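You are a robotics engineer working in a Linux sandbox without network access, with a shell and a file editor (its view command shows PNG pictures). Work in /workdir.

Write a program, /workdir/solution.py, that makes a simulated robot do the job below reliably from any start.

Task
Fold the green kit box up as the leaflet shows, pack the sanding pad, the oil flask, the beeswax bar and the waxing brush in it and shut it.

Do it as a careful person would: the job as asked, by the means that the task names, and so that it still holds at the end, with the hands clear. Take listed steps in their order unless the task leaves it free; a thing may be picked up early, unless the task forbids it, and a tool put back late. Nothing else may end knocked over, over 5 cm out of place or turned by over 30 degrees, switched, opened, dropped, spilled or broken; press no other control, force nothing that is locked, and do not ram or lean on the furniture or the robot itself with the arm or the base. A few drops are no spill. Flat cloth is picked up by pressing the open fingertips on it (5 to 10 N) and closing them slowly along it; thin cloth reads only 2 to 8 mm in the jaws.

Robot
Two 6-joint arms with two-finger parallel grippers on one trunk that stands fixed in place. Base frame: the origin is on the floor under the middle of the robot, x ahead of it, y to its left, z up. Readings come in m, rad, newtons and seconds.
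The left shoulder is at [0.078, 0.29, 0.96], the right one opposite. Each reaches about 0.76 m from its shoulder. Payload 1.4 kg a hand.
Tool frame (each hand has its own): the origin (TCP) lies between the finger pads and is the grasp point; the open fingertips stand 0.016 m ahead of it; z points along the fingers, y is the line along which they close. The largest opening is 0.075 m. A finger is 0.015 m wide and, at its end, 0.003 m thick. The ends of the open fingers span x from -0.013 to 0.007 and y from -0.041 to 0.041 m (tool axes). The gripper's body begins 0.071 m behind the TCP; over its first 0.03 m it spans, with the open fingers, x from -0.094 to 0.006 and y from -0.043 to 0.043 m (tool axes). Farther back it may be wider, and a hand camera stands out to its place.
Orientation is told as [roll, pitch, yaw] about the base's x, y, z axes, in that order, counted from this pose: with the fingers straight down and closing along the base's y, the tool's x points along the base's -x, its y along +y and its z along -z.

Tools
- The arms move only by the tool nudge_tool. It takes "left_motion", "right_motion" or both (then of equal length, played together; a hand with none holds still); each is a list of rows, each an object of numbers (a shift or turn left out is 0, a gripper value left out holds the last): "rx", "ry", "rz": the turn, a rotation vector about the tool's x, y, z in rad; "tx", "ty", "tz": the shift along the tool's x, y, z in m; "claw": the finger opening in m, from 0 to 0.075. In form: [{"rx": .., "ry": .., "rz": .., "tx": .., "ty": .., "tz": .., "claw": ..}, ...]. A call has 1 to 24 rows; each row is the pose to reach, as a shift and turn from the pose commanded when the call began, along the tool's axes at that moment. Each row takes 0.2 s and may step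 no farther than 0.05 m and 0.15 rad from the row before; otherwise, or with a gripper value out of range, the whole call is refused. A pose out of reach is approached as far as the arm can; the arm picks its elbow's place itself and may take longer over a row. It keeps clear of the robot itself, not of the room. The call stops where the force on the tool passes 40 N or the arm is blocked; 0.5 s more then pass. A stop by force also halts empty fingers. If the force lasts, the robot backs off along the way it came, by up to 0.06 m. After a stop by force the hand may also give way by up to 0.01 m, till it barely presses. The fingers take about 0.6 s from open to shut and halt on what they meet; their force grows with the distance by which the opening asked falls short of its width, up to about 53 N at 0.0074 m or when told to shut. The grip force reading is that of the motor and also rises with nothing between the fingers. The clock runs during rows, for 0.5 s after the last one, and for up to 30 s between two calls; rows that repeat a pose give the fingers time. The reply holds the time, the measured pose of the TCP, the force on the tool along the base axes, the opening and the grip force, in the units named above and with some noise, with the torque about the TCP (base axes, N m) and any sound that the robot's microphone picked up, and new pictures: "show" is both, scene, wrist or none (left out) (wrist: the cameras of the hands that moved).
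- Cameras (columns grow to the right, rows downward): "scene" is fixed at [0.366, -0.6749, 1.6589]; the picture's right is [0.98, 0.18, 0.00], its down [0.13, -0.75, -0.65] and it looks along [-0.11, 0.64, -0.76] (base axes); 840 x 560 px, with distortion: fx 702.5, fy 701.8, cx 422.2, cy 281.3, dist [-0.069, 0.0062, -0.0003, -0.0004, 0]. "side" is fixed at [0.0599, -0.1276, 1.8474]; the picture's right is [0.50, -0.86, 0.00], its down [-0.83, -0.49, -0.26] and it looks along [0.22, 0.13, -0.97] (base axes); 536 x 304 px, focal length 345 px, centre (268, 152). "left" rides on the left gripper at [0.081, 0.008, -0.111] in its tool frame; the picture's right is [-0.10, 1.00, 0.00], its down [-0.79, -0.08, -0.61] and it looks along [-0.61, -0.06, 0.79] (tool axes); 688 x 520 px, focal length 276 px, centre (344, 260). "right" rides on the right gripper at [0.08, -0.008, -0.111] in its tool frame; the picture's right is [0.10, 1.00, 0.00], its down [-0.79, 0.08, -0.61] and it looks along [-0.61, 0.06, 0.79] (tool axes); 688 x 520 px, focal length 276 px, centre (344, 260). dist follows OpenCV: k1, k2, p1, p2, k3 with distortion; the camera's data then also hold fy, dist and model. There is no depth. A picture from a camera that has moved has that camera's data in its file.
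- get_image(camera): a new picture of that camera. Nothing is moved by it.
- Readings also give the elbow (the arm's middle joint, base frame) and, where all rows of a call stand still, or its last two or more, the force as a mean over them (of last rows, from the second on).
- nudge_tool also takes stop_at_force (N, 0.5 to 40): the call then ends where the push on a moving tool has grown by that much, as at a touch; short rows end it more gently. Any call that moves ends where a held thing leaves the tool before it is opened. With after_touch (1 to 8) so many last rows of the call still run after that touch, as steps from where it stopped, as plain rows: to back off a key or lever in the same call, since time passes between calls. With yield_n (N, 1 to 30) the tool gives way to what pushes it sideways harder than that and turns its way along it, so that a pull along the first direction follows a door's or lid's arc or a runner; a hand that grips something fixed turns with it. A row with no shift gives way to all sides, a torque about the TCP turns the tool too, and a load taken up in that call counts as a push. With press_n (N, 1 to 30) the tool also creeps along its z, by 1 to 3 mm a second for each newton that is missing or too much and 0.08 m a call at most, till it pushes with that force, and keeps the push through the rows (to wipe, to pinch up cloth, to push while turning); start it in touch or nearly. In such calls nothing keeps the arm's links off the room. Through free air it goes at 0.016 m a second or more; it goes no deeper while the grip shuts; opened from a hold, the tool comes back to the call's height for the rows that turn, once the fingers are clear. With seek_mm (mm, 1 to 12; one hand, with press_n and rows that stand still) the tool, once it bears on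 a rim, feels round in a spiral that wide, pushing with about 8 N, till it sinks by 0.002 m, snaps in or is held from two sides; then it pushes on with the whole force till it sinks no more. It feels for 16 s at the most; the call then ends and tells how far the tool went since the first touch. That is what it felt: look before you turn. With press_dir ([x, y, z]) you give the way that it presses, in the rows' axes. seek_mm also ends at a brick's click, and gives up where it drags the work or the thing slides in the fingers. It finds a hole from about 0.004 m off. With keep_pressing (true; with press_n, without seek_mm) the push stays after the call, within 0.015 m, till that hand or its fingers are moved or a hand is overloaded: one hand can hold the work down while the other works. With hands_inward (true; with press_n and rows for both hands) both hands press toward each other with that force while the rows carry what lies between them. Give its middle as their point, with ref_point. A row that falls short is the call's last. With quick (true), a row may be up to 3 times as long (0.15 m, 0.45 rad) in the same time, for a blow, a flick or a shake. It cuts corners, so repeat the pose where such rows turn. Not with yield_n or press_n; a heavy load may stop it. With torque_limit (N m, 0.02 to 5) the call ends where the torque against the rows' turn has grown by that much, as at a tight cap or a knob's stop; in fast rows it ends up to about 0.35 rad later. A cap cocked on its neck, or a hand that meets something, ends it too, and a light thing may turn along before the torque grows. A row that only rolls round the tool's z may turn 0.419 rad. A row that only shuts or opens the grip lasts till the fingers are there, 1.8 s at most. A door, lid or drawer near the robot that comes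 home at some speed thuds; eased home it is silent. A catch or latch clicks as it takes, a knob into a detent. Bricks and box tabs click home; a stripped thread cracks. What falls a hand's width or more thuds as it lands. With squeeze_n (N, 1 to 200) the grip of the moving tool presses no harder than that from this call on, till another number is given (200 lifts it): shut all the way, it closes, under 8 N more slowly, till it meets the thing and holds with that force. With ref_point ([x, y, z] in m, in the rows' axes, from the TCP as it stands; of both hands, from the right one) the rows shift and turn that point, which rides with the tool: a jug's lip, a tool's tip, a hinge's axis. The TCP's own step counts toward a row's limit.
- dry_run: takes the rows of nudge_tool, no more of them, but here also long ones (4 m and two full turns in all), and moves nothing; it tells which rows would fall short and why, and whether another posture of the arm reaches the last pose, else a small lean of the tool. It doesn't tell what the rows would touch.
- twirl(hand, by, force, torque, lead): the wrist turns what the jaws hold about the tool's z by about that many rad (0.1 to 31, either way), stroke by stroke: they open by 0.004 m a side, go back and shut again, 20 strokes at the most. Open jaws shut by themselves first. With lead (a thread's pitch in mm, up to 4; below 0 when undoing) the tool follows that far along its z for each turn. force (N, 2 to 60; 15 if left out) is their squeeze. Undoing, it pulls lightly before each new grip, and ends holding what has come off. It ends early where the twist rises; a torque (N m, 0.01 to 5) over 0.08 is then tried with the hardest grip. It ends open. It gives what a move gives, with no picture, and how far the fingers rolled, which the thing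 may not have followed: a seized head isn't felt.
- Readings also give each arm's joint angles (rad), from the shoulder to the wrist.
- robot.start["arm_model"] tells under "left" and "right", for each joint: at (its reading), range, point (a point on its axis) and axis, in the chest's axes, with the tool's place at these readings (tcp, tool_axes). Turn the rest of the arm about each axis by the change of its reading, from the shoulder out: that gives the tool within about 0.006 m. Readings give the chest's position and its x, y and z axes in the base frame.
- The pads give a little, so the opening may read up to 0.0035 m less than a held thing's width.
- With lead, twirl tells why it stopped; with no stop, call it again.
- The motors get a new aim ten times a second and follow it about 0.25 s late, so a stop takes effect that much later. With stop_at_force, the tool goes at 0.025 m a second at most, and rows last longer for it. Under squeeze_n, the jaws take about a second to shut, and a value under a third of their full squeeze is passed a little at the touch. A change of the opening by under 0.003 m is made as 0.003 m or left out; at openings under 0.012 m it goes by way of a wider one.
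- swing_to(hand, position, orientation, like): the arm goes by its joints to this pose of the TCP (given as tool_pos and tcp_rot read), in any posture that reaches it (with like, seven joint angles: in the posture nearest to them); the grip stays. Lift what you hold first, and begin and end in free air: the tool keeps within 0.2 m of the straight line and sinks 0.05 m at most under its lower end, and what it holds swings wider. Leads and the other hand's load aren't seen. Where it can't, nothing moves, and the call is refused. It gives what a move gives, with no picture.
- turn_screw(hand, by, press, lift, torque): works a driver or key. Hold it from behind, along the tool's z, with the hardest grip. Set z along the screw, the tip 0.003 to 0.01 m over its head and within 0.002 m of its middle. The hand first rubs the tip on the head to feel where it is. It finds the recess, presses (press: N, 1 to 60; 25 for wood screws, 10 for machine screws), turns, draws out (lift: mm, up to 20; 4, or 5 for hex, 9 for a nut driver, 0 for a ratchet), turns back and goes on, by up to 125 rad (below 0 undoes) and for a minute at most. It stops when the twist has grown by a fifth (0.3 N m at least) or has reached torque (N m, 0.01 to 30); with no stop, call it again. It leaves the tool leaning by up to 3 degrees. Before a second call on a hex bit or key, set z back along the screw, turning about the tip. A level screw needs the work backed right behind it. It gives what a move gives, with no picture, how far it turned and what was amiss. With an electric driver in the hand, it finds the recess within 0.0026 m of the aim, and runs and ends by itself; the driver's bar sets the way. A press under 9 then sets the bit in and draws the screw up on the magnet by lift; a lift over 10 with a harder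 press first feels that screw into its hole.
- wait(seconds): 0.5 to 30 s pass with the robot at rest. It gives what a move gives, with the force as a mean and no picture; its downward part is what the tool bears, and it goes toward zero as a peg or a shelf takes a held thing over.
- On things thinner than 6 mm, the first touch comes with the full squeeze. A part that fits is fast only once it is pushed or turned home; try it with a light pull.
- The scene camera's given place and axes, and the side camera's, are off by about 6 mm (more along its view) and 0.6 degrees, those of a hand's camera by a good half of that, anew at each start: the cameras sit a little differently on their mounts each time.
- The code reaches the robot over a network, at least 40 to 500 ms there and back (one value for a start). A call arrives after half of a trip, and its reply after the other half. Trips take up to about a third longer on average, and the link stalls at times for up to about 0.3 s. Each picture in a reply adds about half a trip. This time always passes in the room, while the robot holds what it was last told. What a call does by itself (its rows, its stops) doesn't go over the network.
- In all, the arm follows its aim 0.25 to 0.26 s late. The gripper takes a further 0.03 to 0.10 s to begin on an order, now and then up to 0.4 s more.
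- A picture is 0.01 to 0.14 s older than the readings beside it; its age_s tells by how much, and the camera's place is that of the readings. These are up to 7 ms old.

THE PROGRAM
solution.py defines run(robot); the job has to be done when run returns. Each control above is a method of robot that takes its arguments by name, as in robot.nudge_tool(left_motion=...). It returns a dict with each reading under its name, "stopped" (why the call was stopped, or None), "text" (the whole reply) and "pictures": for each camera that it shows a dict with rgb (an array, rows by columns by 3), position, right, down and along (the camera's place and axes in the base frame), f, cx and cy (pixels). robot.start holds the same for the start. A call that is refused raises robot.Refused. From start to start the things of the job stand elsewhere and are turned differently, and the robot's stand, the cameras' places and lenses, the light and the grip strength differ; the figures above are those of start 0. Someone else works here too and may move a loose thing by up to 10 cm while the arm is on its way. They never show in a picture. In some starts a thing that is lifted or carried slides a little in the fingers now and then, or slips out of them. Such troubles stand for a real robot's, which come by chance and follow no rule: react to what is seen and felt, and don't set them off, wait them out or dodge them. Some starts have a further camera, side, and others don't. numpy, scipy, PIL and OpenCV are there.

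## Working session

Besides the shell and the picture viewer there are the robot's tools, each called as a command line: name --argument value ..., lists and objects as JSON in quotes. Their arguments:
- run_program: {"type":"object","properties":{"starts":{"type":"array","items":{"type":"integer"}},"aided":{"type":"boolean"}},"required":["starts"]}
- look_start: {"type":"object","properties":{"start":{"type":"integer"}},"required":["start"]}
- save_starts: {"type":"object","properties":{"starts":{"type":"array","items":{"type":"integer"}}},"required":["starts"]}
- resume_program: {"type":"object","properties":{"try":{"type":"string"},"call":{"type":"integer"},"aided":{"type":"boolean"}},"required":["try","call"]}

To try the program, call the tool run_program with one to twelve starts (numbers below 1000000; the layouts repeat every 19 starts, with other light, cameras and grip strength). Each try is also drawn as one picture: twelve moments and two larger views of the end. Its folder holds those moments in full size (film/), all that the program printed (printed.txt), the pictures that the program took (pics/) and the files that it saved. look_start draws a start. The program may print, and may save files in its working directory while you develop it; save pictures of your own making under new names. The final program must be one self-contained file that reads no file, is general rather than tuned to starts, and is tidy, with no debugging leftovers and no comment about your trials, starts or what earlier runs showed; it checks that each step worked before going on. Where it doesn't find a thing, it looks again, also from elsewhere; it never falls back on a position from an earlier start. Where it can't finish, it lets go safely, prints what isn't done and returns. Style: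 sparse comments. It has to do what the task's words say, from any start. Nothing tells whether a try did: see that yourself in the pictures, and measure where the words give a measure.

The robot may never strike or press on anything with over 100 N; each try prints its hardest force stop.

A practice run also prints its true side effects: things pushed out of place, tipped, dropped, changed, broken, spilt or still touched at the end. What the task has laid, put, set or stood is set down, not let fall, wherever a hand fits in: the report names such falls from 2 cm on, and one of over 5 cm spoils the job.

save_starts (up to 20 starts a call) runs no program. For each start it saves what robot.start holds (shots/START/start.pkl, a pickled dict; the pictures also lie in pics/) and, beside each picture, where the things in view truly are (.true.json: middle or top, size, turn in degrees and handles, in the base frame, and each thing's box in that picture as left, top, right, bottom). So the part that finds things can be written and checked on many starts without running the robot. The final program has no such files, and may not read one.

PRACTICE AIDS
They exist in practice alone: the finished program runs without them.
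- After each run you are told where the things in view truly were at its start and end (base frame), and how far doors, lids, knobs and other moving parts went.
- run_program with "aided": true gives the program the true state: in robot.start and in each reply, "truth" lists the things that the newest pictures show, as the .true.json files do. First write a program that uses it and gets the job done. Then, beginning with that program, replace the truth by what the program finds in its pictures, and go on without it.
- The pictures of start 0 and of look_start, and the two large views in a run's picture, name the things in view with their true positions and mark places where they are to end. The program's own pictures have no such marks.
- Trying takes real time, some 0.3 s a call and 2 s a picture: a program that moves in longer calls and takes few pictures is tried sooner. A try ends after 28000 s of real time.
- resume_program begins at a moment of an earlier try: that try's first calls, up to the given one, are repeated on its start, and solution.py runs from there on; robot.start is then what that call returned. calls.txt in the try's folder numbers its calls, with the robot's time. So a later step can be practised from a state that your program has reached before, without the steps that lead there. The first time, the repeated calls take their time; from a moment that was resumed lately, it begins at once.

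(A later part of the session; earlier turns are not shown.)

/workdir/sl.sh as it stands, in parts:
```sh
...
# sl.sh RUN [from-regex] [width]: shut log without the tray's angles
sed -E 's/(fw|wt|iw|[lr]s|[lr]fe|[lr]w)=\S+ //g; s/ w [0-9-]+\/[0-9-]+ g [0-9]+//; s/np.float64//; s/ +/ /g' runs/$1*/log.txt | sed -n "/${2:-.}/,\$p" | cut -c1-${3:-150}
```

```bash
cd /workdir && sed -n '1,60p;221,358p' src/rig.py; grep -n "def pierces" -B1 -A14 src/*.py | cut -d- -f3-; grep -n "def gaps" -A12 src/box.py
```

```text
# ---------------------------------------------------------------- moving
HOPELESS = 60


class Trouble(Exception):
    pass


class Setback(Trouble):
    pass


class Step:
    """A pose of the hand, with its opening, the force that it pushes with, and the box as it then stands.

    Where the work can give way in one direction only, that is its normal, and load is the force expected along it.
    The fingers may touch the work for the exempt length from their tips; the rest should keep some more room if spare is given.
    """

    def __init__(self, T, claw=None, push=np.zeros(3), point=(0, 0, TIP_Z), box=None, normal=None, load=0.0, exempt=0.05, spare=0.0):
        self.T, self.claw, self.push, self.point, self.box = T, claw, push, point, box
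        self.normal, self.load, self.exempt, self.spare = normal, load, exempt, spare


def tip_of(T):
    return apply(T, (0, 0, TIP_Z))


def stand_gap(spheres):
    return gaps_to_block(spheres[:-5], np.eye(4), (-0.3, -0.5, 0), (0.15, 0.5, 0.89)).min() - 0.026


def pierces(box, poses, width):
    """Whether a finger goes through the card on its way along the poses."""
    tips = np.array([apply(T, [(0.002, side * width / 2, z) for side in (1, -1) for z in (TIP_Z, -0.01, -0.04)]) for T in poses])
    return first_hit(box, tips[:-1].reshape(-1, 3), tips[1:].reshape(-1, 3), -1).min() < 1


def other(hand):
    return HANDS[hand == 'left']


class Rig:
    def __init__(self, robot):
        self.robot, self.reply = robot, robot.start
        self.arms = {hand: Arm(hand, robot.start) for hand in HANDS}
        self.sight = Sight(self.arms, robot.start['pictures'])
        self.leaflet = frame(p=(2, 0, 0))
        self.span = self.carrying = self.wanted = None
        self.items = {}
        self.clicks = 0
        self.holder = self.holding = self.held = None
        self.worker, self.tries = 'right', 0
        self.dice = np.random.default_rng(0)

    def note(self, reply):
        self.reply = reply
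        for arm in self.arms.values():
    # ------------------------------------------------------------ choosing how to hold the hand
    def spheres(self, hand):
        """Where the arm is, and where it is told to be."""
        arm = self.arms[hand]
        return arm_spheres(hand, arm.pose, arm.width, arm.q), arm_spheres(hand, arm.cmd, arm.width, ik(hand, arm.cmd)[0])

    def step_spheres(self, hand, step, q):
        arm = self.arms[hand]
        width = arm.width if step.claw is None else step.claw
        real, force = arm_spheres(hand, step.T, width, q), step.push + (0 if step.normal is None else step.load * step.normal)
        if not force.any():
            return real, real, 0.0
        offsets = arm.yielding(q, force, step.point)
        overload = arm.overload(q, offsets)
        aim = q + offsets / max(1.0, overload)
        beyond = np.maximum(np.maximum(Q_LOW - aim, aim - Q_HIGH), 0).max()
        return real, arm_spheres(hand, fk(hand, aim), width, aim), (max(0, overload - 0.8) / 0.25) ** 2 + (beyond / 0.05) ** 2

    def swept(self, hand, steps):
        real, told, _ = zip(*(self.step_spheres(hand, step, self.arms[hand].joints_for(step.T)[0]) for step in steps))
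        return np.vstack(real), np.vstack(told)

    def reach_cost(self, hand, T):
        q, short = self.arms[hand].joints_for(T)
        over = np.maximum(np.maximum(Q_LOW - q, q - Q_HIGH) + rad(12), 0) / rad(6)
        return (over ** 4).sum() + (max(0, short + 0.04) / 0.018) ** 4, q

    def room_cost(self, hand, step, q, rival, free=False):
        """How near the arm comes to the furniture, the work, the other arm and its own strength; free: the fingertips count too."""
        S, told, strain = self.step_spheres(hand, step, q)
        box = step.box or self.box
        want = np.clip(0.2 * SETBACK - 0.006, 0.015 if free else -1, 0.025)
        near = (SETBACK > step.exempt) | free
        gaps = {'table': (S[:, 2] - S[:, 3] - TABLE - want)[near],
                'leaflet': gaps_to_block(S, self.leaflet, (0, -0.2, 0), (0.05, 0.23, 0.31)) - np.maximum(want, 0.004),
                'stand': 2 * min(stand_gap(S), stand_gap(told) - 0.004),
                'box': (box.gaps(S) - want * 0.7 - step.spare)[near],
                'items': self.item_gaps(S) - np.maximum(want * 0.7, 0.002) - step.spare / 2}
        if rival:
            gaps['arm'] = min(gaps_between(S, rival[0]).min() - 0.016, gaps_between(told, rival[1]).min() - 0.026)
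        if free and self.carrying and self.carrying[0] == hand:
            load = np.c_[apply(step.T, self.carrying[1]), np.full(len(self.carrying[1]), 0.015)]
            gaps['load'] = np.minimum(box.gaps(load), self.item_gaps(load)) - step.spare
        self.tight = {name: np.min(gap) for name, gap in gaps.items()}
        return strain + sum((max(0, -gap) / 0.006) ** 3 for gap in self.tight.values())

    def item_gaps(self, spheres):
        return np.min([np.ones(len(spheres))] + [gaps_to_block(spheres, F, ITEMS[name].low, ITEMS[name].high)
                                                 for name, F in self.items.items() if name != self.wanted], 0)

    def cost(self, hand, steps, rival, ceiling=np.inf, free=False):
        reach = [self.reach_cost(hand, step.T) for step in steps]
        worst = max(c for c, _ in reach) + sum(np.abs(a[1] - b[1]).max() > 2.5 for a, b in zip(reach, reach[1:])) * 100
        room = 0.0
        for step, (_, q) in zip(steps, reach):
            if worst + room >= ceiling:
                break
            room = max(room, self.room_cost(hand, step, q, rival, free))
        return worst + room

    def choose(self, hand, options, steps_of, rival=None, ceiling=HOPELESS, free=False):
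        """Of (dislike, option) pairs, the option whose steps are best in reach and clear, and its cost."""
        best, pick = ceiling, None
        for dislike, option in sorted(options, key=lambda pair: pair[0]):
            if dislike >= best:
                break
            cost = dislike + self.cost(hand, steps_of(option), rival, best - dislike, free)
            if cost < best:
                best, pick = cost, option
        return pick, best

    # ------------------------------------------------------------ through free air
    def joint_path(self, hand, poses):
        arm = self.arms[hand]
        qs = [arm.joints_for(T)[0] for T in poses]
        out = []
        for a, b in zip(qs, qs[1:]):
            count = int(np.abs(b - a).max() / 0.055) + 1
            out += [arm.true_pose(a + (b - a) * (i + 1) / count, np.zeros(6)) for i in range(count)]
        return out

    def raised(self, hand, T, height):
        """The pose lifted till the fingertips are that high over the table, drawn in as far as the reach needs."""
        T = shifted(T, EZ * max(0, TABLE + height - apply(T, (0, 0, TIP_Z))[2]))
        inward = unit((BASES[hand] - T[:3, 3]) * [1, 1, 0])
        for _ in range(12):
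            q, short = self.arms[hand].joints_for(T)
            if short < -0.01:
                break
            T = shifted(T, 0.01 * inward)
        return self.arms[hand].true_pose(np.clip(q, Q_LOW + 0.04, Q_HIGH - 0.04), np.zeros(6))

    def route(self, hand, T, claw):
        """The clearest of some ways to the pose: out from where the hand is, over, and in."""
        arm, rival = self.arms[hand], self.spheres(other(hand))
        here, best, opening = arm.goal, (np.inf, None), arm.width if claw is None else claw
        ways = [(height * 8 + 0.7 * by_home + 6 * (out + into), height, by_home, out, into)
                for height, by_home, out, into in product((0.08, 0.11, 0.145, 0.18, 0.23, 0.28), (0, 1, 2), (0, 0.05), (0, 0.05))]
        for dislike, height, by_home, out, into in sorted(ways):
            if dislike >= best[0] or best[0] < 3:
                break
            start, end = here @ frame(p=-out * EZ), T @ frame(p=-into * EZ)
            top, over = self.raised(hand, start, height), self.raised(hand, end, height)
            via = [self.raised(hand, home_pose(hand), height)] * (by_home == 2) + [self.raised(hand, between(top, over, 0.5) @ frame(p=-0.1 * EZ), height)] * (by_home == 1)
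            legs = [self.joint_path(hand, poses) for poses in ([here] + line(here, start, 0.015) + line(start, top, 0.015), [top] + via + [over],
                                                               [over] + line(over, end, 0.015) + line(end, T, 0.015))]
            legs = [[Step(P, claw if i else None) for P in leg] for i, leg in enumerate(legs)]
            path = [here] + [step.T for leg in legs for step in leg]
            dislike += 15 * (pierces(self.box, path[:len(legs[0]) + 1], arm.width) or pierces(self.box, path[len(legs[0]):], opening))
            cost = dislike
            for step in legs[1] + legs[0] + legs[2]:
                away = min(np.linalg.norm(tip_of(step.T) - tip_of(P)) for P in (here, T))
                step.spare = np.interp(away, (0.045, 0.1), (0, 0.016))
                room = self.room_cost(hand, step, arm.joints_for(step.T)[0], rival, away > 0.045) * (1 if away > 0.045 else 0.3)
                cost = max(cost, dislike + room + 1000 * (not arm.reaches(step.T)))
                if cost >= best[0]:
                    break
            else:
                best = cost, legs
        return best

    def park(self, hand):
        if np.linalg.norm(self.arms[hand].goal - home_pose(hand)) > 0.05:
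            self.travel(hand, home_pose(hand))

    def travel(self, hand, T, claw=None):
        self.travel_cost, legs = self.route(hand, T, claw)
        steps = [Step(self.arms[hand].goal)]
        for leg, gap in zip(legs, (0.018, 0.03, 0.015)):
            for step in leg:
                if len(line(steps[-1].T, step.T, gap, 3.3 * gap)) > 1:
                    steps.append(step)
            steps.append(leg[-1])
        self.send({hand: steps[1:] + [Step(T, claw)]})


def home_pose(hand):
    return frame(DOWN, (0.32, 0.41 if hand == 'left' else -0.38, TABLE + 0.19))

src/rig.py:35:def pierces(box, poses, width):
    """Whether a finger goes through the card on its way along the poses."""
    tips = np.array([apply(T, [(0.002, side * width / 2, z) for side in (1, -1) for z in (TIP_Z, -0.01, -0.04)]) for T in poses])
    return first_hit(box, tips[:-1].reshape(-1, 3), tips[1:].reshape(-1, 3), -1).min() < 1


def other(hand):
    return HANDS[hand == 'left']


class Rig:
    def __init__(self, robot):
        self.robot, self.reply = robot, robot.start
        self.arms = {hand: Arm(hand, robot.start) for hand in HANDS}
        self.sight = Sight(self.arms, robot.start['pictures'])
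76:    def gaps(self, spheres, names=PANELS):
77-        out = np.full(len(spheres), 1.0)
78-        for name in names:
79-            F, panel = self.frames[name], PANELS[name]
80-            p = (spheres[:, :3] - F[:3, 3]) @ F[:3, :3]
81-            out = np.minimum(out, np.linalg.norm(p - np.clip(p, panel.low, panel.high), axis=1))
82-        return out - spheres[:, 3]
```

```bash
cd /workdir && cat src/place.py; grep -n "def first_hit" -A16 src/*.py | cut -d- -f3-; sed -n '/MARK back /,/MARK folded/p' runs/051_start62/log.txt | grep -i "goal\|ITEMS\|see" | cut -c1-200 | head; grep -n "ITEMS\|GOAL\|carry" runs/051_start62/log.txt | head -8 | cut -c1-200
```

```text
# ---------------------------------------------------------------- laying the blank straight
def rim(box, names=NAMES):
    """Points along the cut edges, as spheres just over the table."""
    pts = np.vstack([apply(box.frames[name], EDGE_AT[EDGE_PANEL == NAMES.index(name)]) for name in names])
    return np.c_[pts[:, :2], np.full(len(pts), TABLE + 0.009), np.zeros(len(pts))]


def slid(start, goal, share):
    middle = frame(p=(0, -0.06, 0))
    return between(start @ middle, goal @ middle, share) @ inv(middle)


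def best_place(rig):
    """How awkward the best pose of the box is for the arms, of those clear of the things around, and that pose; None if it lies well enough."""
    start, own = rig.box.pose, rig.box.moved(np.eye(4))
    edge, wall = rig.leaflet[0, 3] - DEPTH, rig.leaflet[0, 3]
    facing, tray = np.sign(start[0, 0]), rig.box.angles['front wall'] > 45
    ends = ((['flap'], 0.05), (['left wing', 'right wing'], 0.025)) if tray else ((['inner wall'], 0.04),)
    parts = [(rim(own, names)[::3], room) for names, room in ends]
    whole = rim(own)[::2]
    near, far, least, behind, ahead = (0.375, 0.40, 0.125, 0.115 if rig.items else 0.097, 0.18) if tray else (0.395, 0.42, 0.06, 0.085, 0.145)

    def at(pose, spheres):
        return np.c_[apply(pose, spheres[:, :3])[:, :2], spheres[:, 2:]]

    def awkward(pose):
        x, y = pose[0, 3], pose[1, 3] * facing
        return ((deg(np.arcsin(pose[1, 0])) / 5) ** 2 + (max(0, near - x, x - far) / 0.016) ** 2 + (max(0, y - 0.15) / 0.04) ** 2 + max(0, least - y) / 0.012
                + (max(0, edge + behind - x) / 0.008) ** 2 + (max(0, x + ahead - wall) / 0.008) ** 2)

    def clearances(spheres):
        return np.array([gaps_to_block(spheres, F, ITEMS[name].low, ITEMS[name].high).min() for name, F in rig.items.items() if name != rig.wanted])

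    def crowded(pose):
        cost = sum(4 * (max(0, 1 - rig.item_gaps(at(pose, pts)).min() / room)) ** 2 for pts, room in parts)
        count = int(np.linalg.norm(at(pose, whole) - at(start, whole), axis=1).max() / 0.012) + 1
        path = np.vstack([at(slid(start, pose, t), whole) for t in np.arange(1, count + 1) / count])
        beyond = max(0, path[:, 1].max() - rig.span[1], path[:, 0].max() - max(wall - 0.01, at(start, whole)[:, 0].max()))
        bumps = np.maximum(0, np.minimum(0.008, clearances(at(start, whole))) - clearances(path))
        return cost + (beyond / 0.01) ** 2 + ((bumps / 0.004) ** 2).sum()

    poses = [frame(turn(EZ, 90 - 90 * facing + yaw), (x, start[1, 3] + dy, TABLE))
             for yaw, x, dy in product((0, 4, -4, 8, -8, 13, -13), np.arange(0.34, 0.47, 0.0125), np.arange(-0.105, 0.11, 0.015))]
    best, pick = awkward(start) + crowded(start) - 2.5, None
    for dislike, pose in sorted(((awkward(pose) + 5 * np.linalg.norm(pose[:3, 3] - start[:3, 3]), pose) for pose in poses), key=lambda pair: pair[0]):
        if dislike >= best:
            break
        best, pick = min((best, pick), (dislike + crowded(pose), pose), key=lambda pair: pair[0])
    return best, pick


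def slide(rig, goal):
    """Takes a standing wall between the jaws and draws the box over the table by it."""
    def held(option, share, claw=0.0, lift=0.0):
        name, along, lean, flip = option
        now = rig.box.moved(slid(rig.box.pose, goal, share))
        F = now.frames[name]
        R = tool(F[:3, :3] @ turn(EZ, lean) @ -EX, y=flip * F[:3, 2])
        return Step(shifted(at_point(R, apply(F, (0.028, along, 0.0035 * (name == 'front wall'))), (0.002, 0, TIP_Z)), lift * EZ), claw, box=now)

    walls = [name for name in ('front wall', *SIDES) if rig.box.angles[name] > 65]
    options = [((along / 0.04) ** 2 + (lean / 22) ** 2, (name, along, lean, flip))
               for name, along, lean, flip in product(walls, (0, 0.035, -0.035), (0, 15, -15, 28, -28), (1, -1))]
    hand, option = assign(rig, 'shift the box', options, lambda o: [held(o, share, 0.032, lift) for share in (0, 1) for lift in (0, 0.03)])
    approach(rig, hand, lambda: held(option, 0, lift=0.04).T, 0.032)
    rig.follow(hand, [held(option, 0, 0.032, lift) for lift in (0.015, 0)], limit=2)
    rig.send({hand: [held(option, 0, claw) for claw in (0.022, 0.014, 0.007, 0)]}, rest=1, squeeze_n=200)
    count = len(line(held(option, 0).T, held(option, 1).T, 0.008, 0.03))
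    rig.send({hand: [held(option, share, lift=0.004) for share in np.linspace(0, 1, count + 1)]})
    rig.follow(hand, [held(option, 1)], limit=2)
    rig.trace(hand, held(option, 1))
    rig.ease(hand, [held(option, 1, 0.032, lift) for lift in (0, 0, 0, 0.012, 0.03, 0.055)], rows=6)
    rig.sight.x[Sight.BOX:Sight.BOX + 3] = goal[0, 3], goal[1, 3], np.arctan2(goal[1, 0], goal[0, 0])


def square_up(rig):
    for rig.tries in range(2):
        _, goal = best_place(rig)
        if goal is None:
            return
        say('GOAL', goal[:2, 3] * 1000, deg(np.arctan2(goal[1, 0], goal[0, 0])).round(), rig.status())
        let_go(rig)
        try:
            slide(rig, goal)
        except Setback as why:
            say('SETBACK', why)
            rig.clear()
        rig.sight.loosen(0.01)
        if not rig.look('scene', rig.worker):
            seek_box(rig)
        if rig.box.angles['front wall'] < 65:
            inspect(rig, [any_angle(name, 100, 50) for name in SIDES if rig.box.angles[name] > 50])
src/eye.py:91:def first_hit(box, eye, pts, owner):
    """How far along the rays to the points (1: at the point) they meet a panel other than their own."""
    hit = np.full(len(pts), np.inf)
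    for index, F in enumerate(box.frames.values()):
        start, rays = (eye - F[:3, 3]) @ F[:3, :3], (pts - eye) @ F[:3, :3]
        t = (np.sign(start[..., 2]) * CARD / 3 - start[..., 2]) / (rays[:, 2] + 1e-12)
        inside = ((start[..., :2] + t[:, None] * rays[:, :2]) @ HULLS[index][:, :2].T + HULLS[index][:, 2]).max(1) < 0
        hit = np.where(inside & (t > 0) & (owner != index), np.minimum(hit, t), hit)
    return hit


def visible_edges(picture, C, box, panels=None):
    """Where green card should end in the picture: the points, their pixels, the outward directions there, and their panels."""
    pick = np.isin(EDGE_PANEL, [NAMES.index(name) for name in panels or NAMES])
    owner, eye = EDGE_PANEL[pick], C[:3, 3]
    F = np.array(list(box.frames.values()))[owner]
    pts = np.einsum('nij,nj->ni', F[:, :3, :3], EDGE_AT[pick]) + F[:, :3, 3]
76:GOAL [402.5 143.5] 0.0 iw=12 ls=81 lfe=-8 lbe=-8 | 0.352 0.143 -153
503:l carry waxing brush (270, -15, 0) [-109.  148.] (0, 0) cost 11.9
508:r carry beeswax bar (0, -40, 0) [-40.  22.] (0, 0) cost 4.2
526:r carry sanding pad (0, -22, 0) [-40. -31.] (0, 0) cost 1.9
544:r carry oil flask (0, -22, 0) [ 40. -31.] (0, 13) cost 4.9
562:l carry waxing brush (180, 12, 10) [40. 22.] (180, 13) cost 9.7
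583:l carry beeswax bar (270, 30, 0) [  28. -340.] (180, 0) cost 15.7
588:r carry sanding pad (270, -30, 0) [ 55. 141.] (0, 0) cost 19.2
```

```bash
cd /workdir && for s in 59 63 64 66 67 71 74; do echo "== $s"; grep -n -B2 "SETBACK" runs/051_start$s/log.txt | grep -v "box is not where\|^--" | sed -E 's/(fw|wt|[lr]fe|[lr]be)=\S+ //g; s/ w [0-9-]+\/[0-9-]+ g [0-9]+//; s/np.float64//; s/ +/ /g; s/\[ /[/g; s/^[0-9]+[-:]//' | cut -c1-230 | head -12; done; sed -n 60,181p src/rig.py
```

```text
== 59
 728 see r
r carry beeswax bar (180, -40, 0) [-46. -337.] (180, 0) cost 4.9
SETBACK the right hand did not go where it was told
== 63
 STOPPED stopped in row 3 (right hand): the arm was blocked; the commanded pose is now the measured one
 STOP call 277 right rows 3 q [53.1 52.5 102.8 -24.8 14.9 103. ] last [52.5 57.8 105.3 -11.7 15.5 100.9]
SETBACK stopped in row 3 (right hand): the arm was blocked; the commanded pose is now the measured one
 STOPPED stopped in row 3 (right hand): the arm was blocked (hand on something outside); the commanded pose is now the measured one
 STOP call 404 right rows 3 q [28.5 44.7 113. -26.5 6.4 109.7] last [28.8 48.1 115.5 -15.2 5.7 108. ]
SETBACK stopped in row 3 (right hand): the arm was blocked (hand on something outside); the commanded pose is now the measured one
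== 64
 187 l rs:109 err [-32. 2.9 3.7] load [12.2 -0.7 -13.1] iw=20 ls=80 rs=60 | 0.407 0.213 175
 188 l rs:118 err [-36.9 3. 5.2] load [12.8 -0.7 -15.5] iw=20 ls=80 rs=61 | 0.408 0.213 175
SETBACK the left hand did not go where it was told
 501 r bw:60 li:4 fl:5 err [1.3 -0.6 -5. ] load [1. 2.4 1.4] iw=94 bw=55 fl=5 ls=89 lw=23 rs=89 rw=26 | 0.411 0.213 174
 SWING right None
SETBACK the right hand fell short of a pose
== 66
 STOPPED stopped in row 3 (right hand): the arm was blocked (hand on something outside); the commanded pose is now the measured one
 STOP call 307 right rows 3 q [36.5 40.8 114.5 -13.6 -7.6 37.3] last [36. 46.8 117.3 -2. -4. 35.1]
SETBACK stopped in row 3 (right hand): the arm was blocked (hand on something outside); the commanded pose is now the measured one
 350 l fw:90 wt:90 iw:90 err [-0.9 -17.7 29.3] load [7.4 1.9 -23.4] iw=109 ls=85 rs=92 | 0.401 0.058 -176
MARK rolled 350 t 664.9 iw=109 ls=85 rs=92 | 0.401 0.058 -176
SETBACK the front wall has not come between the jaws
 STOPPED stopped in row 1 (left hand): the force on the tool passed its limit at 40 N (the readings are from after the stop); the commanded pose is now the measured one
 STOP call 390 left rows 1 q [-30.8 33.7 101.3 47.2 -3.9 -33. ] last [-31.1 40.4 104.6 38. -5.6 -33.5]
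SETBACK stopped in row 1 (left hand): the force on the tool passed its limit at 40 N (the readings are from after the stop); the commanded pose is now the measured one
 STOPPED stopped in row 1 (left hand): the force on the tool passed its limit at 40 N (the readings are from after the stop); the commanded pose is now the measured one
 STOP call 431 left rows 1 q [-27. 29.2 109.6 37. 7.3 -30.8] last [-29. 36.8 110.8 32.1 0.5 -31.7]
SETBACK stopped in row 1 (left hand): the force on the tool passed its limit at 40 N (the readings are from after the stop); the commanded pose is now the measured one
== 67
 STOPPED stopped in row 3 (right hand): the arm was blocked; the commanded pose is now the measured one
 STOP call 258 right rows 3 q [31.5 50. 110.3 -21.7 -24.8 69.6] last [31. 56. 113. -8.5 -16.5 66.2]
SETBACK stopped in row 3 (right hand): the arm was blocked; the commanded pose is now the measured one
== 71
 STOPPED stopped in row 2 (right hand): the force on the tool passed its limit at 44 N (the readings are from after the stop); the commanded pose is now the measured one
 STOP call 401 right rows 2 q [35.3 66.1 63.2 86.3 -31.2 -62.2] last [35.4 69.8 62. 83.8 -30. -70.1]
SETBACK stopped in row 2 (right hand): the force on the tool passed its limit at 44 N (the readings are from after the stop); the commanded pose is now the measured one
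 STOPPED stopped in row 3 (left hand): the force on the tool passed its limit at 40 N (the readings are from after the stop); the commanded pose is now the measured one
 STOP call 415 left rows 6 q [-33.2 26.6 135.8 -20.3 -13.1 -21.8] last [-33.2 32. 139.2 -12.4 -11.4 -21.3]
SETBACK stopped in row 3 (left hand): the force on the tool passed its limit at 40 N (the readings are from after the stop); the commanded pose is now the measured one
== 74
 STOPPED stopped in row 3 (left hand): the arm was blocked; the commanded pose is now the measured one
 STOP call 146 left rows 3 q [-12.2 46.8 112.1 -25. 15.5 -96.7] last [-11.8 49.7 114.3 -14.2 13.5 -95.1]
SETBACK stopped in row 3 (left hand): the arm was blocked; the commanded pose is now the measured one
 STOPPED stopped in row 3 (right hand): the arm was blocked; the commanded pose is now the measured one
 STOP call 324 right rows 3 q [33.8 67.9 53.7 70.5 -13.2 38.7] last [35.4 79.6 58.6 69.4 -16.6 39.2]
SETBACK stopped in row 3 (right hand): the arm was blocked; the commanded pose is now the measured one
 881 look scene side 0.00 pose [-12.5 -1.5] -0.1 fl:55/85
 884 look scene side left 0.57 [0.1 -0. -0.1] pose [-12.5 -1.5] -0.1 fl:55/85
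 916 look scene side 0.00 pose [-12.3 -1.1] -0.1 fl:55/85
 919 look scene side left 0.00 [0. -0. -0.1] pose [-12.3 -1.1] -0.1 fl:55/85
        for arm in self.arms.values():
            arm.read(reply)
        self.clicks += reply['text'].count('click')

    @property
    def box(self):
        return self.sight.box

    def pictures(self, *cameras):
        out = []
        for name in cameras:
            if name in HANDS or name in self.sight.mounts:
                data = self.robot.get_image(camera=name)['pictures'][name]
                if name in HANDS:
                    self.arms[name].q = ik(name, cam_pose(data) @ inv(self.arms[name].mount))[0]
                out.append(self.sight.prepare(name, data))
                if name in HANDS and name != self.holder:
                    self.sight.drift(name)
                    self.sight.see_fingers(out[-1])
        return out

    def look(self, *cameras):
        """Brings the estimate up to date; False if the box isn't seen where it should be."""
        return max(self.sight.fit(picture) for picture in self.pictures(*cameras)) > 0.6

    def send(self, paths, rest=0, again=3, may_stop=False, **options):
        """Plays the steps of one or both hands; after a harmless stop it takes them up again. False if it may stop, and did."""
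        if not all(self.arms[hand].reaches(step.T) for hand, path in paths.items() for step in path):
            raise Setback('a pose is out of reach')
        rows, origins, first = [], [], {hand: self.arms[hand].cmd for hand in paths}
        last = first
        for i in range(max(map(len, paths.values())) + rest):
            steps = {hand: path[min(i, len(path) - 1)] for hand, path in paths.items()}
            goal = {hand: self.arms[hand].command(step) for hand, step in steps.items()}
            parts = max(len(line(last[hand], goal[hand], 0.048, 0.145)) for hand in paths)
            rows += [{hand: (between(last[hand], goal[hand], (j + 1) / parts), steps[hand].claw) for hand in paths} for j in range(parts)]
            last, origins = goal, origins + [i] * parts
        for k in range(0, len(rows), 24):
            motions = {hand + '_motion': self.arms[hand].rows([row[hand] for row in rows[k:k + 24]]) for hand in paths}
            try:
                reply = self.robot.nudge_tool(**motions, **options)
            except self.robot.Refused as why:
                for arm in self.arms.values():
                    arm.resync(self.reply)
                raise Setback(why)
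            self.note(reply)
            if reply['stopped']:
                for arm in self.arms.values():
                    arm.resync(reply)
                stop = re.search(r'row (\d+) \((\w+) hand\): (the held thing left)?', reply['stopped'])
                harmless = again and stop and (stop[3] and not self.carrying or stop[2] == self.holder and again > 2)
                if not (harmless or may_stop):
                    self.holder = None
                    raise Setback(reply['stopped'])
                if self.holder and self.holder not in paths:
                    self.send({self.holder: [self.holding]}, again=2)
                if not harmless:
                    return False
                done = origins[min(k + int(stop[1]), len(rows)) - 1]
                return self.send({hand: path[done:] or path[-1:] for hand, path in paths.items()}, max(rest, 1), again - 1, may_stop, **options)
            short = re.search(r'(\w+) hand out of reach.*?row (\d+).*?short by ([\d.]+) m and ([\d.]+) rad', reply['text'])
            if short:
                end, by = k + int(short[2]) - 1, float(short[3]) + 0.2 * float(short[4])
                for hand in paths:
                    A, B = rows[end - 1][hand][0] if end else first[hand], rows[end][hand][0]
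                    whole = np.linalg.norm(B[:3, 3] - A[:3, 3]) + 0.2 * np.linalg.norm(logm(A[:3, :3].T @ B[:3, :3]))
                    self.arms[hand].cmd = between(B, A, min(1.0, by / (whole + 1e-9)) * (hand == short[1]))
                if by > 0.03 or not again or short[1] == self.holder:
                    raise Setback(f'the {short[1]} hand fell short of a pose')
                self.reset(short[1])
                left = {hand: path[origins[end] + 1:] for hand, path in paths.items() if path[origins[end] + 1:]}
                return not left or self.send(left, rest, again - 1, may_stop, **options)
        for hand in paths:
            if np.linalg.norm(tip_of(self.arms[hand].pose) - tip_of(self.arms[hand].goal)) > 0.04:
                raise Setback(f'the {hand} hand did not go where it was told')
        return True

    def reset(self, hand):
        """Gives the arm's aim anew, as a pose in the room."""
        position, turned = self.reply[hand + '_tool_pos'], self.reply[hand + '_tcp_rot']
        try:
            reply = self.robot.swing_to(hand=hand, position=list(position), orientation=list(turned), like=list(self.reply[hand + '_joint angles']))
        except self.robot.Refused:
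            return
        for name in HANDS if reply['stopped'] else [hand]:
            self.arms[name].resync(reply if reply['stopped'] else self.reply)
        self.note(reply)

    def withdraw(self, hand, by=0.04, claw=None, rise=1):
        """Draws the hand up and back."""
        T = self.arms[hand].goal
        way = unit(rise * EZ - T[:3, 2])
        self.send({hand: [Step(self.raised(hand, shifted(T, d * way), 0), claw) for d in np.arange(1, 4) * by / 3]})

    def rise(self, hand):
        """Lets go and lifts the hand straight up."""
        arm, self.carrying = self.arms[hand], None
        with suppress(Setback):
            self.send({hand: [Step(arm.goal, max(0.03, arm.width + 0.012))]}, rest=2, squeeze_n=200)
            self.ease(hand, [Step(self.raised(hand, arm.goal, height)) for height in (0.02, 0.04, 0.06, 0.08)], rows=2)
        self.reset(hand)

    def clear(self):
        """Takes both hands away from the work, whatever they were at."""
        order = sorted(HANDS, key=lambda hand: hand == self.holder)
        self.holder, self.carrying, self.wanted, self.sight.tipped = None, None, None, False
        for hand in order:
            arm = self.arms[hand]
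            arm.bias, arm.fade, arm.aim = np.zeros(6), np.zeros(6), arm.q
            with suppress(Setback):
                self.send({hand: [Step(arm.goal, arm.width + 0.012 if arm.width > 0.0008 else None)]}, rest=2, squeeze_n=200)
                self.withdraw(hand, 0.06)
        for hand in order:
            for _ in range(3):
                with suppress(Setback):
                    self.reset(hand)
                    self.travel(hand, home_pose(hand))
                    break

    def move(self, hand, T, claw=None, step=0.03, **options):
        self.send({hand: [Step(P, claw) for P in line(self.arms[hand].goal, T, step)]}, **options)
```

```bash
cd /workdir && sed -n '28,215p' src/fold.py
```

```text
def against(box, name, R, along, overlap, side=0, back=0.0, flank=True):
    """The pose in which a finger of the shut hand (side 0: both) touches a panel's outer face, its tip that far from the free edge,
    and the place on the panel where it touches. With flank, a panel that has not come upright yet is met by the finger's flank on its edge.
    """
    F, panel = box.frames[name], PANELS[name]
    out, normal = F[:3, 0], F[:3, 2]
    edge = apply(F, (panel.length, along, -CARD / 2))
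    if flank and normal[2] > 0:
        tip, away = edge - EZ * min(overlap, edge[2] - TABLE - 0.001), np.cross(F[:3, 1], EZ)
    else:
        tip, away = edge - overlap * out, -normal
    T = at_point(R, tip, (0.002, 0, TIP_Z))
    p = (apply(T, finger_points(0, side)) - edge) @ F[:3, :3]
    depth = p[:, 2] / -(away @ normal)
    reach = p[:, 0] + depth * (away @ out)
    on = (reach < 0.001) & (p[:, 1] + along > panel.low[1]) & (p[:, 1] + along < panel.high[1])
    first = np.argmax(np.where(on, depth, -1 - reach))
    return shifted(T, away * (back + depth[first])), (panel.length + reach[first], along + p[first, 1])


def pushing(box, name, T, load):
    """A step that pushes a panel on; while that lies low, also toward its crease so that its edge stays on the finger."""
    F = box.frames[name]
    return Step(T, 0.0, -F[:3, 0] * np.interp(F[2, 2], (0.3, 0.8), (0.5, 6.0)) * (load > 0), box=box, normal=F[:3, 2], load=load)


def hold_steps(box, option, force=16.0):
    name, spot, heading, lean, roll = option
    R = turn(EZ, heading) @ turn(EY, lean) @ turn(EZ, roll) @ DOWN
    own = (0.007 if R[2, 0] < 0 else -0.003, 0, TIP_Z)
    return [Step(at_point(R, apply(box.frames[name], (*spot, 0)) + EZ * CARD / 2, own), 0.0, -force * EZ, own)]


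def hold_options(hand, box, holds):
    options = []
    for rank, (name, spot) in enumerate(holds):
        way = BASES[hand] - apply(box.frames[name], (*spot, 0))
        home = deg(np.arctan2(way[1], way[0]))
        options += [(0.4 * rank + (swing / 60) ** 2 + ((lean - 38) / 16) ** 2 + (roll % 180 != 0) * 0.3, (name, spot, round(home + swing), lean, roll))
                    for swing, lean, roll in product(range(-80, 81, 20), (15, 28, 38, 46), range(0, 360, 45))]
    return options


def approach(rig, hand, pose_of, claw):
    """Travels to a pose close to the work, looks from there, and makes up for what that shows."""
    rig.travel(hand, pose_of(), claw)
    for shift, cameras in ((0.002, [hand]), (0.001, ['scene', 'side']), (0.008, ['scene', 'side', hand])):
        rig.sight.loosen(shift)
        if rig.look(*cameras):
            return rig.follow(hand, [Step(pose_of())], limit=3)
    raise Setback('the box is not where it was')


def take_hold(rig, hand, hold):
    def step(tipped=False):
        rig.sight.tipped = tipped
        return hold_steps(rig.box, hold)[0]

    approach(rig, hand, lambda: shifted(step().T, 0.012 * EZ), 0.0)
    above, last = step().T, step(hold[0] == 'lid')
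    down = [Step(T) for T in line(shifted(above, 0.006 * EZ), last.T, 0.007)]
    rig.ease(hand, down + [Step(last.T, 0.0, last.push * part, last.point) for part in (0.2, 0.5, 0.8, 1, 1)])
    rig.holder, rig.holding, rig.held = hand, last, hold[:2]


def let_go(rig, rise=1):
    hand, step, tipped = rig.holder, rig.holding, rig.sight.tipped
    rig.holder, rig.sight.tipped = None, False
    if hand:
        rig.send({hand: [Step(step.T, 0.0, step.push * part, step.point) for part in (0.6, 0.3, 0)]})
        rig.withdraw(hand, 0.03 + 0.025 * (tipped or not rise), rise=rise)


def swept_card(boxes):
    """Points on the edges of the panels that move from box to box, as spheres that may be passed more closely than an arm."""
    pts = [np.zeros((0, 3))]
    for a, b in zip(boxes, boxes[1:]):
        change = {name: b.angles[name] - angle for name, angle in a.angles.items()}
        moving = [any(abs(change[link]) > 3 for link in lineage(name)) for name in NAMES]
        for t in np.linspace(0, 1, int(sum(map(abs, change.values())) / 8) + 2):
            frames = list(a.folded({name: a.angles[name] + t * by for name, by in change.items()}).frames.values())
            pts += [apply(frames[i], EDGE_AT[EDGE_PANEL == i][::2]) for i in np.flatnonzero(moving)]
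    pts = np.vstack(pts)
    return np.c_[pts, np.full(len(pts), -0.005)]


def alone(rig, what, options, steps_of):
    """Chooses which hand does a job and how, and parks the other one."""
    plans = {hand: rig.choose(hand, options, steps_of, rig.swept(other(hand), [Step(home_pose(other(hand)))])) for hand in HANDS}
    hand = rig.worker = min(HANDS, key=lambda hand: plans[hand][1])
    if plans[hand][0] is None:
        raise Setback(f'no way to {what}')
    rig.planned(hand, what, plans[hand][0], plans[hand][1], steps_of)
    rig.park(other(hand))
    return hand, plans[hand][0]


def assign(rig, what, options, steps_of, holds=()):
    """Chooses which hand does a job and how, and has the other one hold the box down at one of these places. Each new try varies the choice."""
    options = [(dislike + rig.tries * rig.dice.random(), option) for dislike, option in options]
    if not holds:
        return alone(rig, what, options, steps_of)
    rig.sight.tipped = holds[0][0] == 'lid'
    box, plans = rig.box, []
    if rig.holder and rig.held in holds:
        hand = other(rig.holder)
        option, cost = rig.choose(hand, options, steps_of, rig.spheres(rig.holder))
        if option is not None and gaps_between(rig.spheres(rig.holder)[0], swept_card([step.box for step in steps_of(option)])).min() > 0.012:
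            plans.append((cost - 3, hand, option, None))
    for hand in HANDS:
        option, cost = rig.choose(hand, options, steps_of, None, min([HOPELESS] + [plan[0] for plan in plans]))
        if option is None:
            continue
        helper, card = other(hand), swept_card([step.box for step in steps_of(option)])
        real, told = rig.swept(hand, steps_of(option))
        hold, _ = rig.choose(helper, hold_options(helper, box, holds), lambda o: hold_steps(box, o), (np.vstack([real, card]), told), 400)
        if hold is None:
            continue
        steps = hold_steps(box, hold)
        option, cost = rig.choose(hand, options, steps_of, rig.swept(helper, steps))
        if option is not None:
            plans.append((cost + rig.cost(helper, steps, (card, told[-1:])) + 0.4 * holds.index(hold[:2]), hand, option, hold))
    if not plans:
        raise Trouble(f'no way to {what}')
    cost, hand, option, hold = min(plans, key=lambda plan: plan[0])
    if hold:
        rig.sight.tipped = bool(rig.holder) and rig.held[0] == 'lid'
        let_go(rig)
        if gaps_between(rig.spheres(hand)[0], rig.swept(other(hand), hold_steps(box, hold))[0]).min() < 0.08:
            rig.travel(hand, home_pose(hand))
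        take_hold(rig, other(hand), hold)
    rig.worker = hand
    rig.planned(hand, what, (option, hold), cost, lambda _: steps_of(option))
    return hand, option


def peel(rig, names, places, holds):
    """Lifts a low panel's edge: one fingertip rests on the card inside the crease, the other pinches the edge up."""
    length = sum(PANELS[name].length for name in names)
    rest = sum(rig.box.angles[name] for name in names)

    def grip(option, angle, inside=min(0.016, 0.069 - length), pin=None):
        along, lean, roll, _ = option
        H = rig.box.crease(names[0])
        span = np.array([inside + length * np.cos(rad(angle)) + 0.005 * (angle == 0), length * np.sin(rad(angle))])
        R = hand_axes(H, deg(np.arctan2(span[1], span[0])) - 3, lean, roll)
        width = min(OPEN, np.linalg.norm(span))
        own = np.array([0.007 if R[2, 0] < -0.02 else -0.003, np.sign(-R[:, 1] @ H[:3, 0]) * width / 2, TIP_Z])
        pin = apply(H, (-inside, along, CARD / 2)) if pin is None else pin
        point = own * [1, np.interp(angle, (0, 6), (0.3, 1)), 1] + R[2] * span[1]
        push = -EZ * np.interp(angle, (25, 45), (14, 11.5)) - H[:3, 0] * np.interp(angle, (0, 50), (6, 4.8))
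        return Step(at_point(R, pin, own), width, push, point, rig.box.folded({name: (rest + angle) / len(names) for name in names})), own

    options = [(i * 0.2 + (lean / 15) ** 2 + ((50 - top) / 12) ** 2, (along, lean, roll, top))
               for (i, along), lean, roll, top in product(enumerate(places), (0, 8, -8, 15, -15, 22, -22, 29, -29, 38, -38), (0, 180), (50, 43, 36, 29))]
    hand, option = assign(rig, 'lift the ' + names[-1], options, lambda o: [grip(o, angle)[0] for angle in (0, o[-1])], holds)
    arm, top = rig.arms[hand], option[-1]
    approach(rig, hand, lambda: shifted(grip(option, 0)[0].T, (0.012 + length * np.sin(rad(rest))) * EZ), grip(option, 0)[0].claw)
    start, own = grip(option, 0)
    rig.follow(hand, [Step(shifted(start.T, z * EZ)) for z in (0.005, 0.003)], limit=3)
    rig.send({hand: [Step(start.T, None, -down * EZ, start.point) for down in (2, 5.5, 10, 14)] + [start]}, rest=1)
    rig.trace(hand, start)
    rig.send({hand: [Step(start.T, 0.0, start.push, start.point)]}, squeeze_n=(8, 11)[rig.tries % 2])
    rig.trace(hand, start)
    pin = apply(arm.pose, own * [1, arm.width / start.claw, 1])
    pin[2] = TABLE + CARD
    inside = max(0.0, arm.width - length + 0.002)
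    for angles in np.array_split(np.linspace(0, top, top // 3)[1:], 2):
        steps = [grip(option, angle, inside, pin)[0] for angle in angles]
        through = rig.send({hand: [Step(step.T, None, step.push, step.point) for step in steps]}, may_stop=True)
        rig.trace(hand, steps[-1])
        if not through or arm.width < length - 0.012:
            break
    last = steps[-1]
    rig.send({hand: [Step(last.T, OPEN, -8 * EZ, own)] * 2}, squeeze_n=200)
    rig.ease(hand, [Step(last.T, None, -4 * EZ, own), Step(last.T), Step(shifted(last.T, 0.015 * EZ))])
    rig.sight.expect({names[-1]: kept_angle(rest + angles[-1] - 4)}, 6)


def overhang(R, F):
    """How far the shut fingers' flank that faces the crease hangs over."""
    p = finger_points(0, 0) @ R.T
    low, high = p[p[:, 2] < p[:, 2].min() + 0.005], p[p[:, 2] < p[:, 2].min() + 0.025]
    return deg(np.arctan2((low @ F[:3, 0]).min() - (high @ F[:3, 0]).min(), 0.02))
```

```bash
cd /workdir && c() { sed -E 's/ w [0-9-]+\/[0-9-]+ g [0-9]+//; s/np.float64//; s/ +/ /g; s/\[ /[/g' | cut -c1-165; }; grep -B6 -m1 "SETBACK" runs/051_start63/log.txt | head -5 | c;  grep -B6 -m1 "SETBACK" runs/051_start67/log.txt | head -5| c; echo; grep -B24 -m1 "SETBACK the left hand did" runs/051_start64/log.txt | c | awk 'NR<5||NR%2'; echo; grep -B36 -m1 "SETBACK the front wall has not" runs/051_start66/log.txt | c | awk 'NR<7||NR%2'
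```

```text
 274 l lfe:120 err [4.6 0.6 0.1] load [-0.3 -0.7 1.6] wt=11 iw=11 ls=78 lfe=122 lbe=-9 rs=81 rfe=84 rbe=-10 | 0.431 0.203 180
 275 l lfe:163 err [-0.2 2.7 0.2] load [0.4 -1.1 2.2] wt=11 iw=11 ls=78 lfe=158 lbe=-9 rs=81 rfe=84 rbe=-10 | 0.430 0.204 -180
 STOPPED stopped in row 5 (left hand): the held thing left the tool; the commanded pose is now the measured one
 STOP call 276 left rows 12 q [-3.7 57.7 63.2 63.6 -1.4 -61. ] last [-3.3 57. 63.6 63. -1. 0.4]
 STOPPED stopped in row 3 (right hand): the arm was blocked; the commanded pose is now the measured one
 255 l fw:88 wt:41 iw:88 err [1.7 0.3 2.1] load [0. 0.5 -8.6] fw=90 wt=38 iw=84 ls=84 lfe=92 rs=84 rfe=92 rbe=-14 | 0.422 0.106 179
 256 l fw:88 wt:44 iw:93 err [1.7 -0.4 3. ] load [0. 0.3 -9.5] fw=90 wt=38 iw=92 ls=84 lfe=92 rs=84 rfe=92 rbe=-14 | 0.422 0.106 179
 STOPPED stopped in row 1 (left hand): the held thing left the tool; the commanded pose is now the measured one
 STOP call 257 left rows 1 q [-17.3 35.5 106.3 37.1 7. -20.7] last [-17.3 37.8 106.9 36.6 5.3 -20.6]
 STOPPED stopped in row 3 (right hand): the arm was blocked; the commanded pose is now the measured one

 165 look left 1.00 [0.1 1. 0.3] pose [-17.4 0.1] -0.6 
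 166 l err [-1.4 0.5 -0.5] load [0. -0.1 1. ] wt=5 iw=20 ls=80 rs=20 | 0.406 0.213 176
 167 l err [-2. 0.5 -0.9] load [-0.2 -0. 3.1] wt=5 iw=20 ls=80 rs=20 | 0.406 0.213 176
 168 l err [0.7 -0.1 0.1] load [0. -0.2 1.3] wt=5 iw=20 ls=80 rs=20 | 0.406 0.213 176
 169 l err [1.2 0.3 0.1] load [0.1 -0.3 0.5] wt=5 iw=20 ls=80 rs=20 | 0.406 0.213 176
 171 l rs:29 err [3.1 1.3 0.9] load [4.9 -0.7 -2.6] wt=5 iw=20 ls=80 rs=29 | 0.406 0.213 176
 173 l rs:47 err [1.8 1.6 -0.4] load [3.2 -0.6 -0.6] wt=5 iw=20 ls=80 rs=44 | 0.406 0.213 176
 175 l rs:65 err [-10.5 0.5 -1.6] load [3. -0.1 1.2] wt=5 iw=20 ls=80 rs=42 | 0.406 0.213 176
 177 l rs:65 err [-8.3 0.9 0.2] load [4.7 -0.4 -0.4] wt=5 iw=20 ls=80 rs=44 | 0.406 0.213 175
 179 l rs:73 err [-10.2 1.5 1.7] load [6.1 -0.5 -1.7] wt=5 iw=20 ls=80 rs=52 | 0.407 0.213 175
 181 l rs:73 err [-7.4 2.1 3.7] load [7.8 -0.8 -4.1] wt=5 iw=20 ls=80 rs=54 | 0.407 0.213 175
 183 l rs:82 err [-0.6 2.2 8.4] load [8.1 -1. -7.9] wt=5 iw=20 ls=80 rs=73 | 0.407 0.213 175
 185 l rs:91 err [-17.8 2.3 3.2] load [8.1 -0.5 -10.4] wt=5 iw=20 ls=80 rs=62 | 0.407 0.213 175
 187 l rs:109 err [-32. 2.9 3.7] load [12.2 -0.7 -13.1] wt=5 iw=20 ls=80 rs=60 | 0.407 0.213 175
SETBACK the left hand did not go where it was told

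 305 l fw:90 wt:90 iw:90 err [-0.3 -0.9 3.4] load [0.6 0.8 -2.6] fw=91 wt=58 iw=122 ls=88 lfe=90 lbe=-8 rs=88 rfe=90 rbe=-9 | 0.400 0.055 -176 tilt 1
MARK rolled 305 t 572.3 fw=91 wt=58 iw=122 ls=88 lfe=90 lbe=-8 rs=88 rfe=90 rbe=-9 | 0.400 0.055 -176 tilt 1
 STOPPED stopped in row 2 (right hand): the force on the tool passed its limit at 40 N (the readings are from after the stop); the commanded pose is now the measured
 STOP call 306 left rows 3 q [-31.9 38.6 101.8 42.7 -5.8 -35.1] last [-31.5 38. 101.6 43.4 -5.8 -35.5]
 STOPPED stopped in row 3 (right hand): the arm was blocked (hand on something outside); the commanded pose is now the measured one
 STOP call 307 right rows 3 q [36.5 40.8 114.5 -13.6 -7.6 37.3] last [36. 46.8 117.3 -2. -4. 35.1]
SETBACK stopped in row 3 (right hand): the arm was blocked (hand on something outside); the commanded pose is now the measured one
 SWING right None
 326 look right 0.93 [0.2 0.2 -0.3] pose [-6.1 -1.6] 0.3 wt:6/30 iw:97/74
 holder right tip err [-4.2 -6. -4.1] load [-0. -0.1 -14.5] F [-2.3 -4. 22.9]
 330 look left 0.74 [0.4 -0.3 0.2] pose [-6.2 -1.5] 0.5 wt:7/30 iw:97/74
 332 l err [-1.7 -0.6 -0.5] load [0.2 0.9 1. ] fw=52 wt=30 iw=74 ls=85 lfe=85 lbe=-8 rs=84 rfe=86 rbe=-9 | 0.400 0.058 -176
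 334 l err [0.9 0.5 0.1] load [-0.2 0.9 1.5] fw=52 wt=30 iw=74 ls=85 lfe=85 lbe=-8 rs=84 rfe=86 rbe=-9 | 0.400 0.058 -176
 336 l fw:60 wt:14 iw:90 err [-0.5 0.7 -3. ] load [-0.4 0.9 1.1] fw=59 wt=31 iw=78 ls=85 lfe=85 lbe=-8 rs=84 rfe=86 rbe=-9 | 0.400 0.058 -176
 338 l fw:81 wt:27 iw:74 err [-1.6 4.1 -5.1] load [-1. 1.7 0.5] fw=75 wt=32 iw=79 ls=85 lfe=87 lbe=-8 rs=87 rfe=106 rbe=-9 | 0.400 0.058 -176
 340 l fw:87 wt:35 iw:78 err [-1.2 2.8 0.4] load [0.3 -0.9 -5. ] fw=83 wt=32 iw=81 ls=85 lfe=89 lbe=-8 rs=92 rfe=116 rbe=-9 | 0.401 0.058 -176
 342 l fw:88 wt:38 iw:83 err [-1.4 1.2 5. ] load [2.9 -4.8 -15.8] fw=85 wt=22 iw=91 ls=85 lfe=89 lbe=-8 rs=92 rfe=116 rbe=-9 | 0.401 0.058 -176
 344 l fw:88 wt:44 iw:94 err [-1.8 -2.9 12.6] load [4.3 -2.8 -23.9] fw=90 wt=-5 iw=116 ls=85 lfe=90 lbe=-8 rs=92 rfe=116 rbe=-9 | 0.401 0.058 -176
 346 l fw:89 wt:62 iw:93 err [-1.6 -7.3 20.3] load [5.7 -1.6 -27. ] fw=91 wt=-6 iw=117 ls=85 lfe=96 lbe=-8 rs=92 rfe=115 rbe=-9 | 0.401 0.058 -176
 348 l fw:90 wt:81 iw:91 err [-1.5 -13.9 26.4] load [6.9 0.4 -28. ] fw=91 wt=-2 iw=114 ls=85 lfe=97 lbe=-8 rs=92 rfe=115 rbe=-9 | 0.401 0.058 -176
 350 l fw:90 wt:90 iw:90 err [-0.9 -17.7 29.3] load [7.4 1.9 -23.4] fw=91 wt=4 iw=109 ls=85 lfe=97 lbe=-8 rs=92 rfe=114 rbe=-9 | 0.401 0.058 -176
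SETBACK the front wall has not come between the jaws
```

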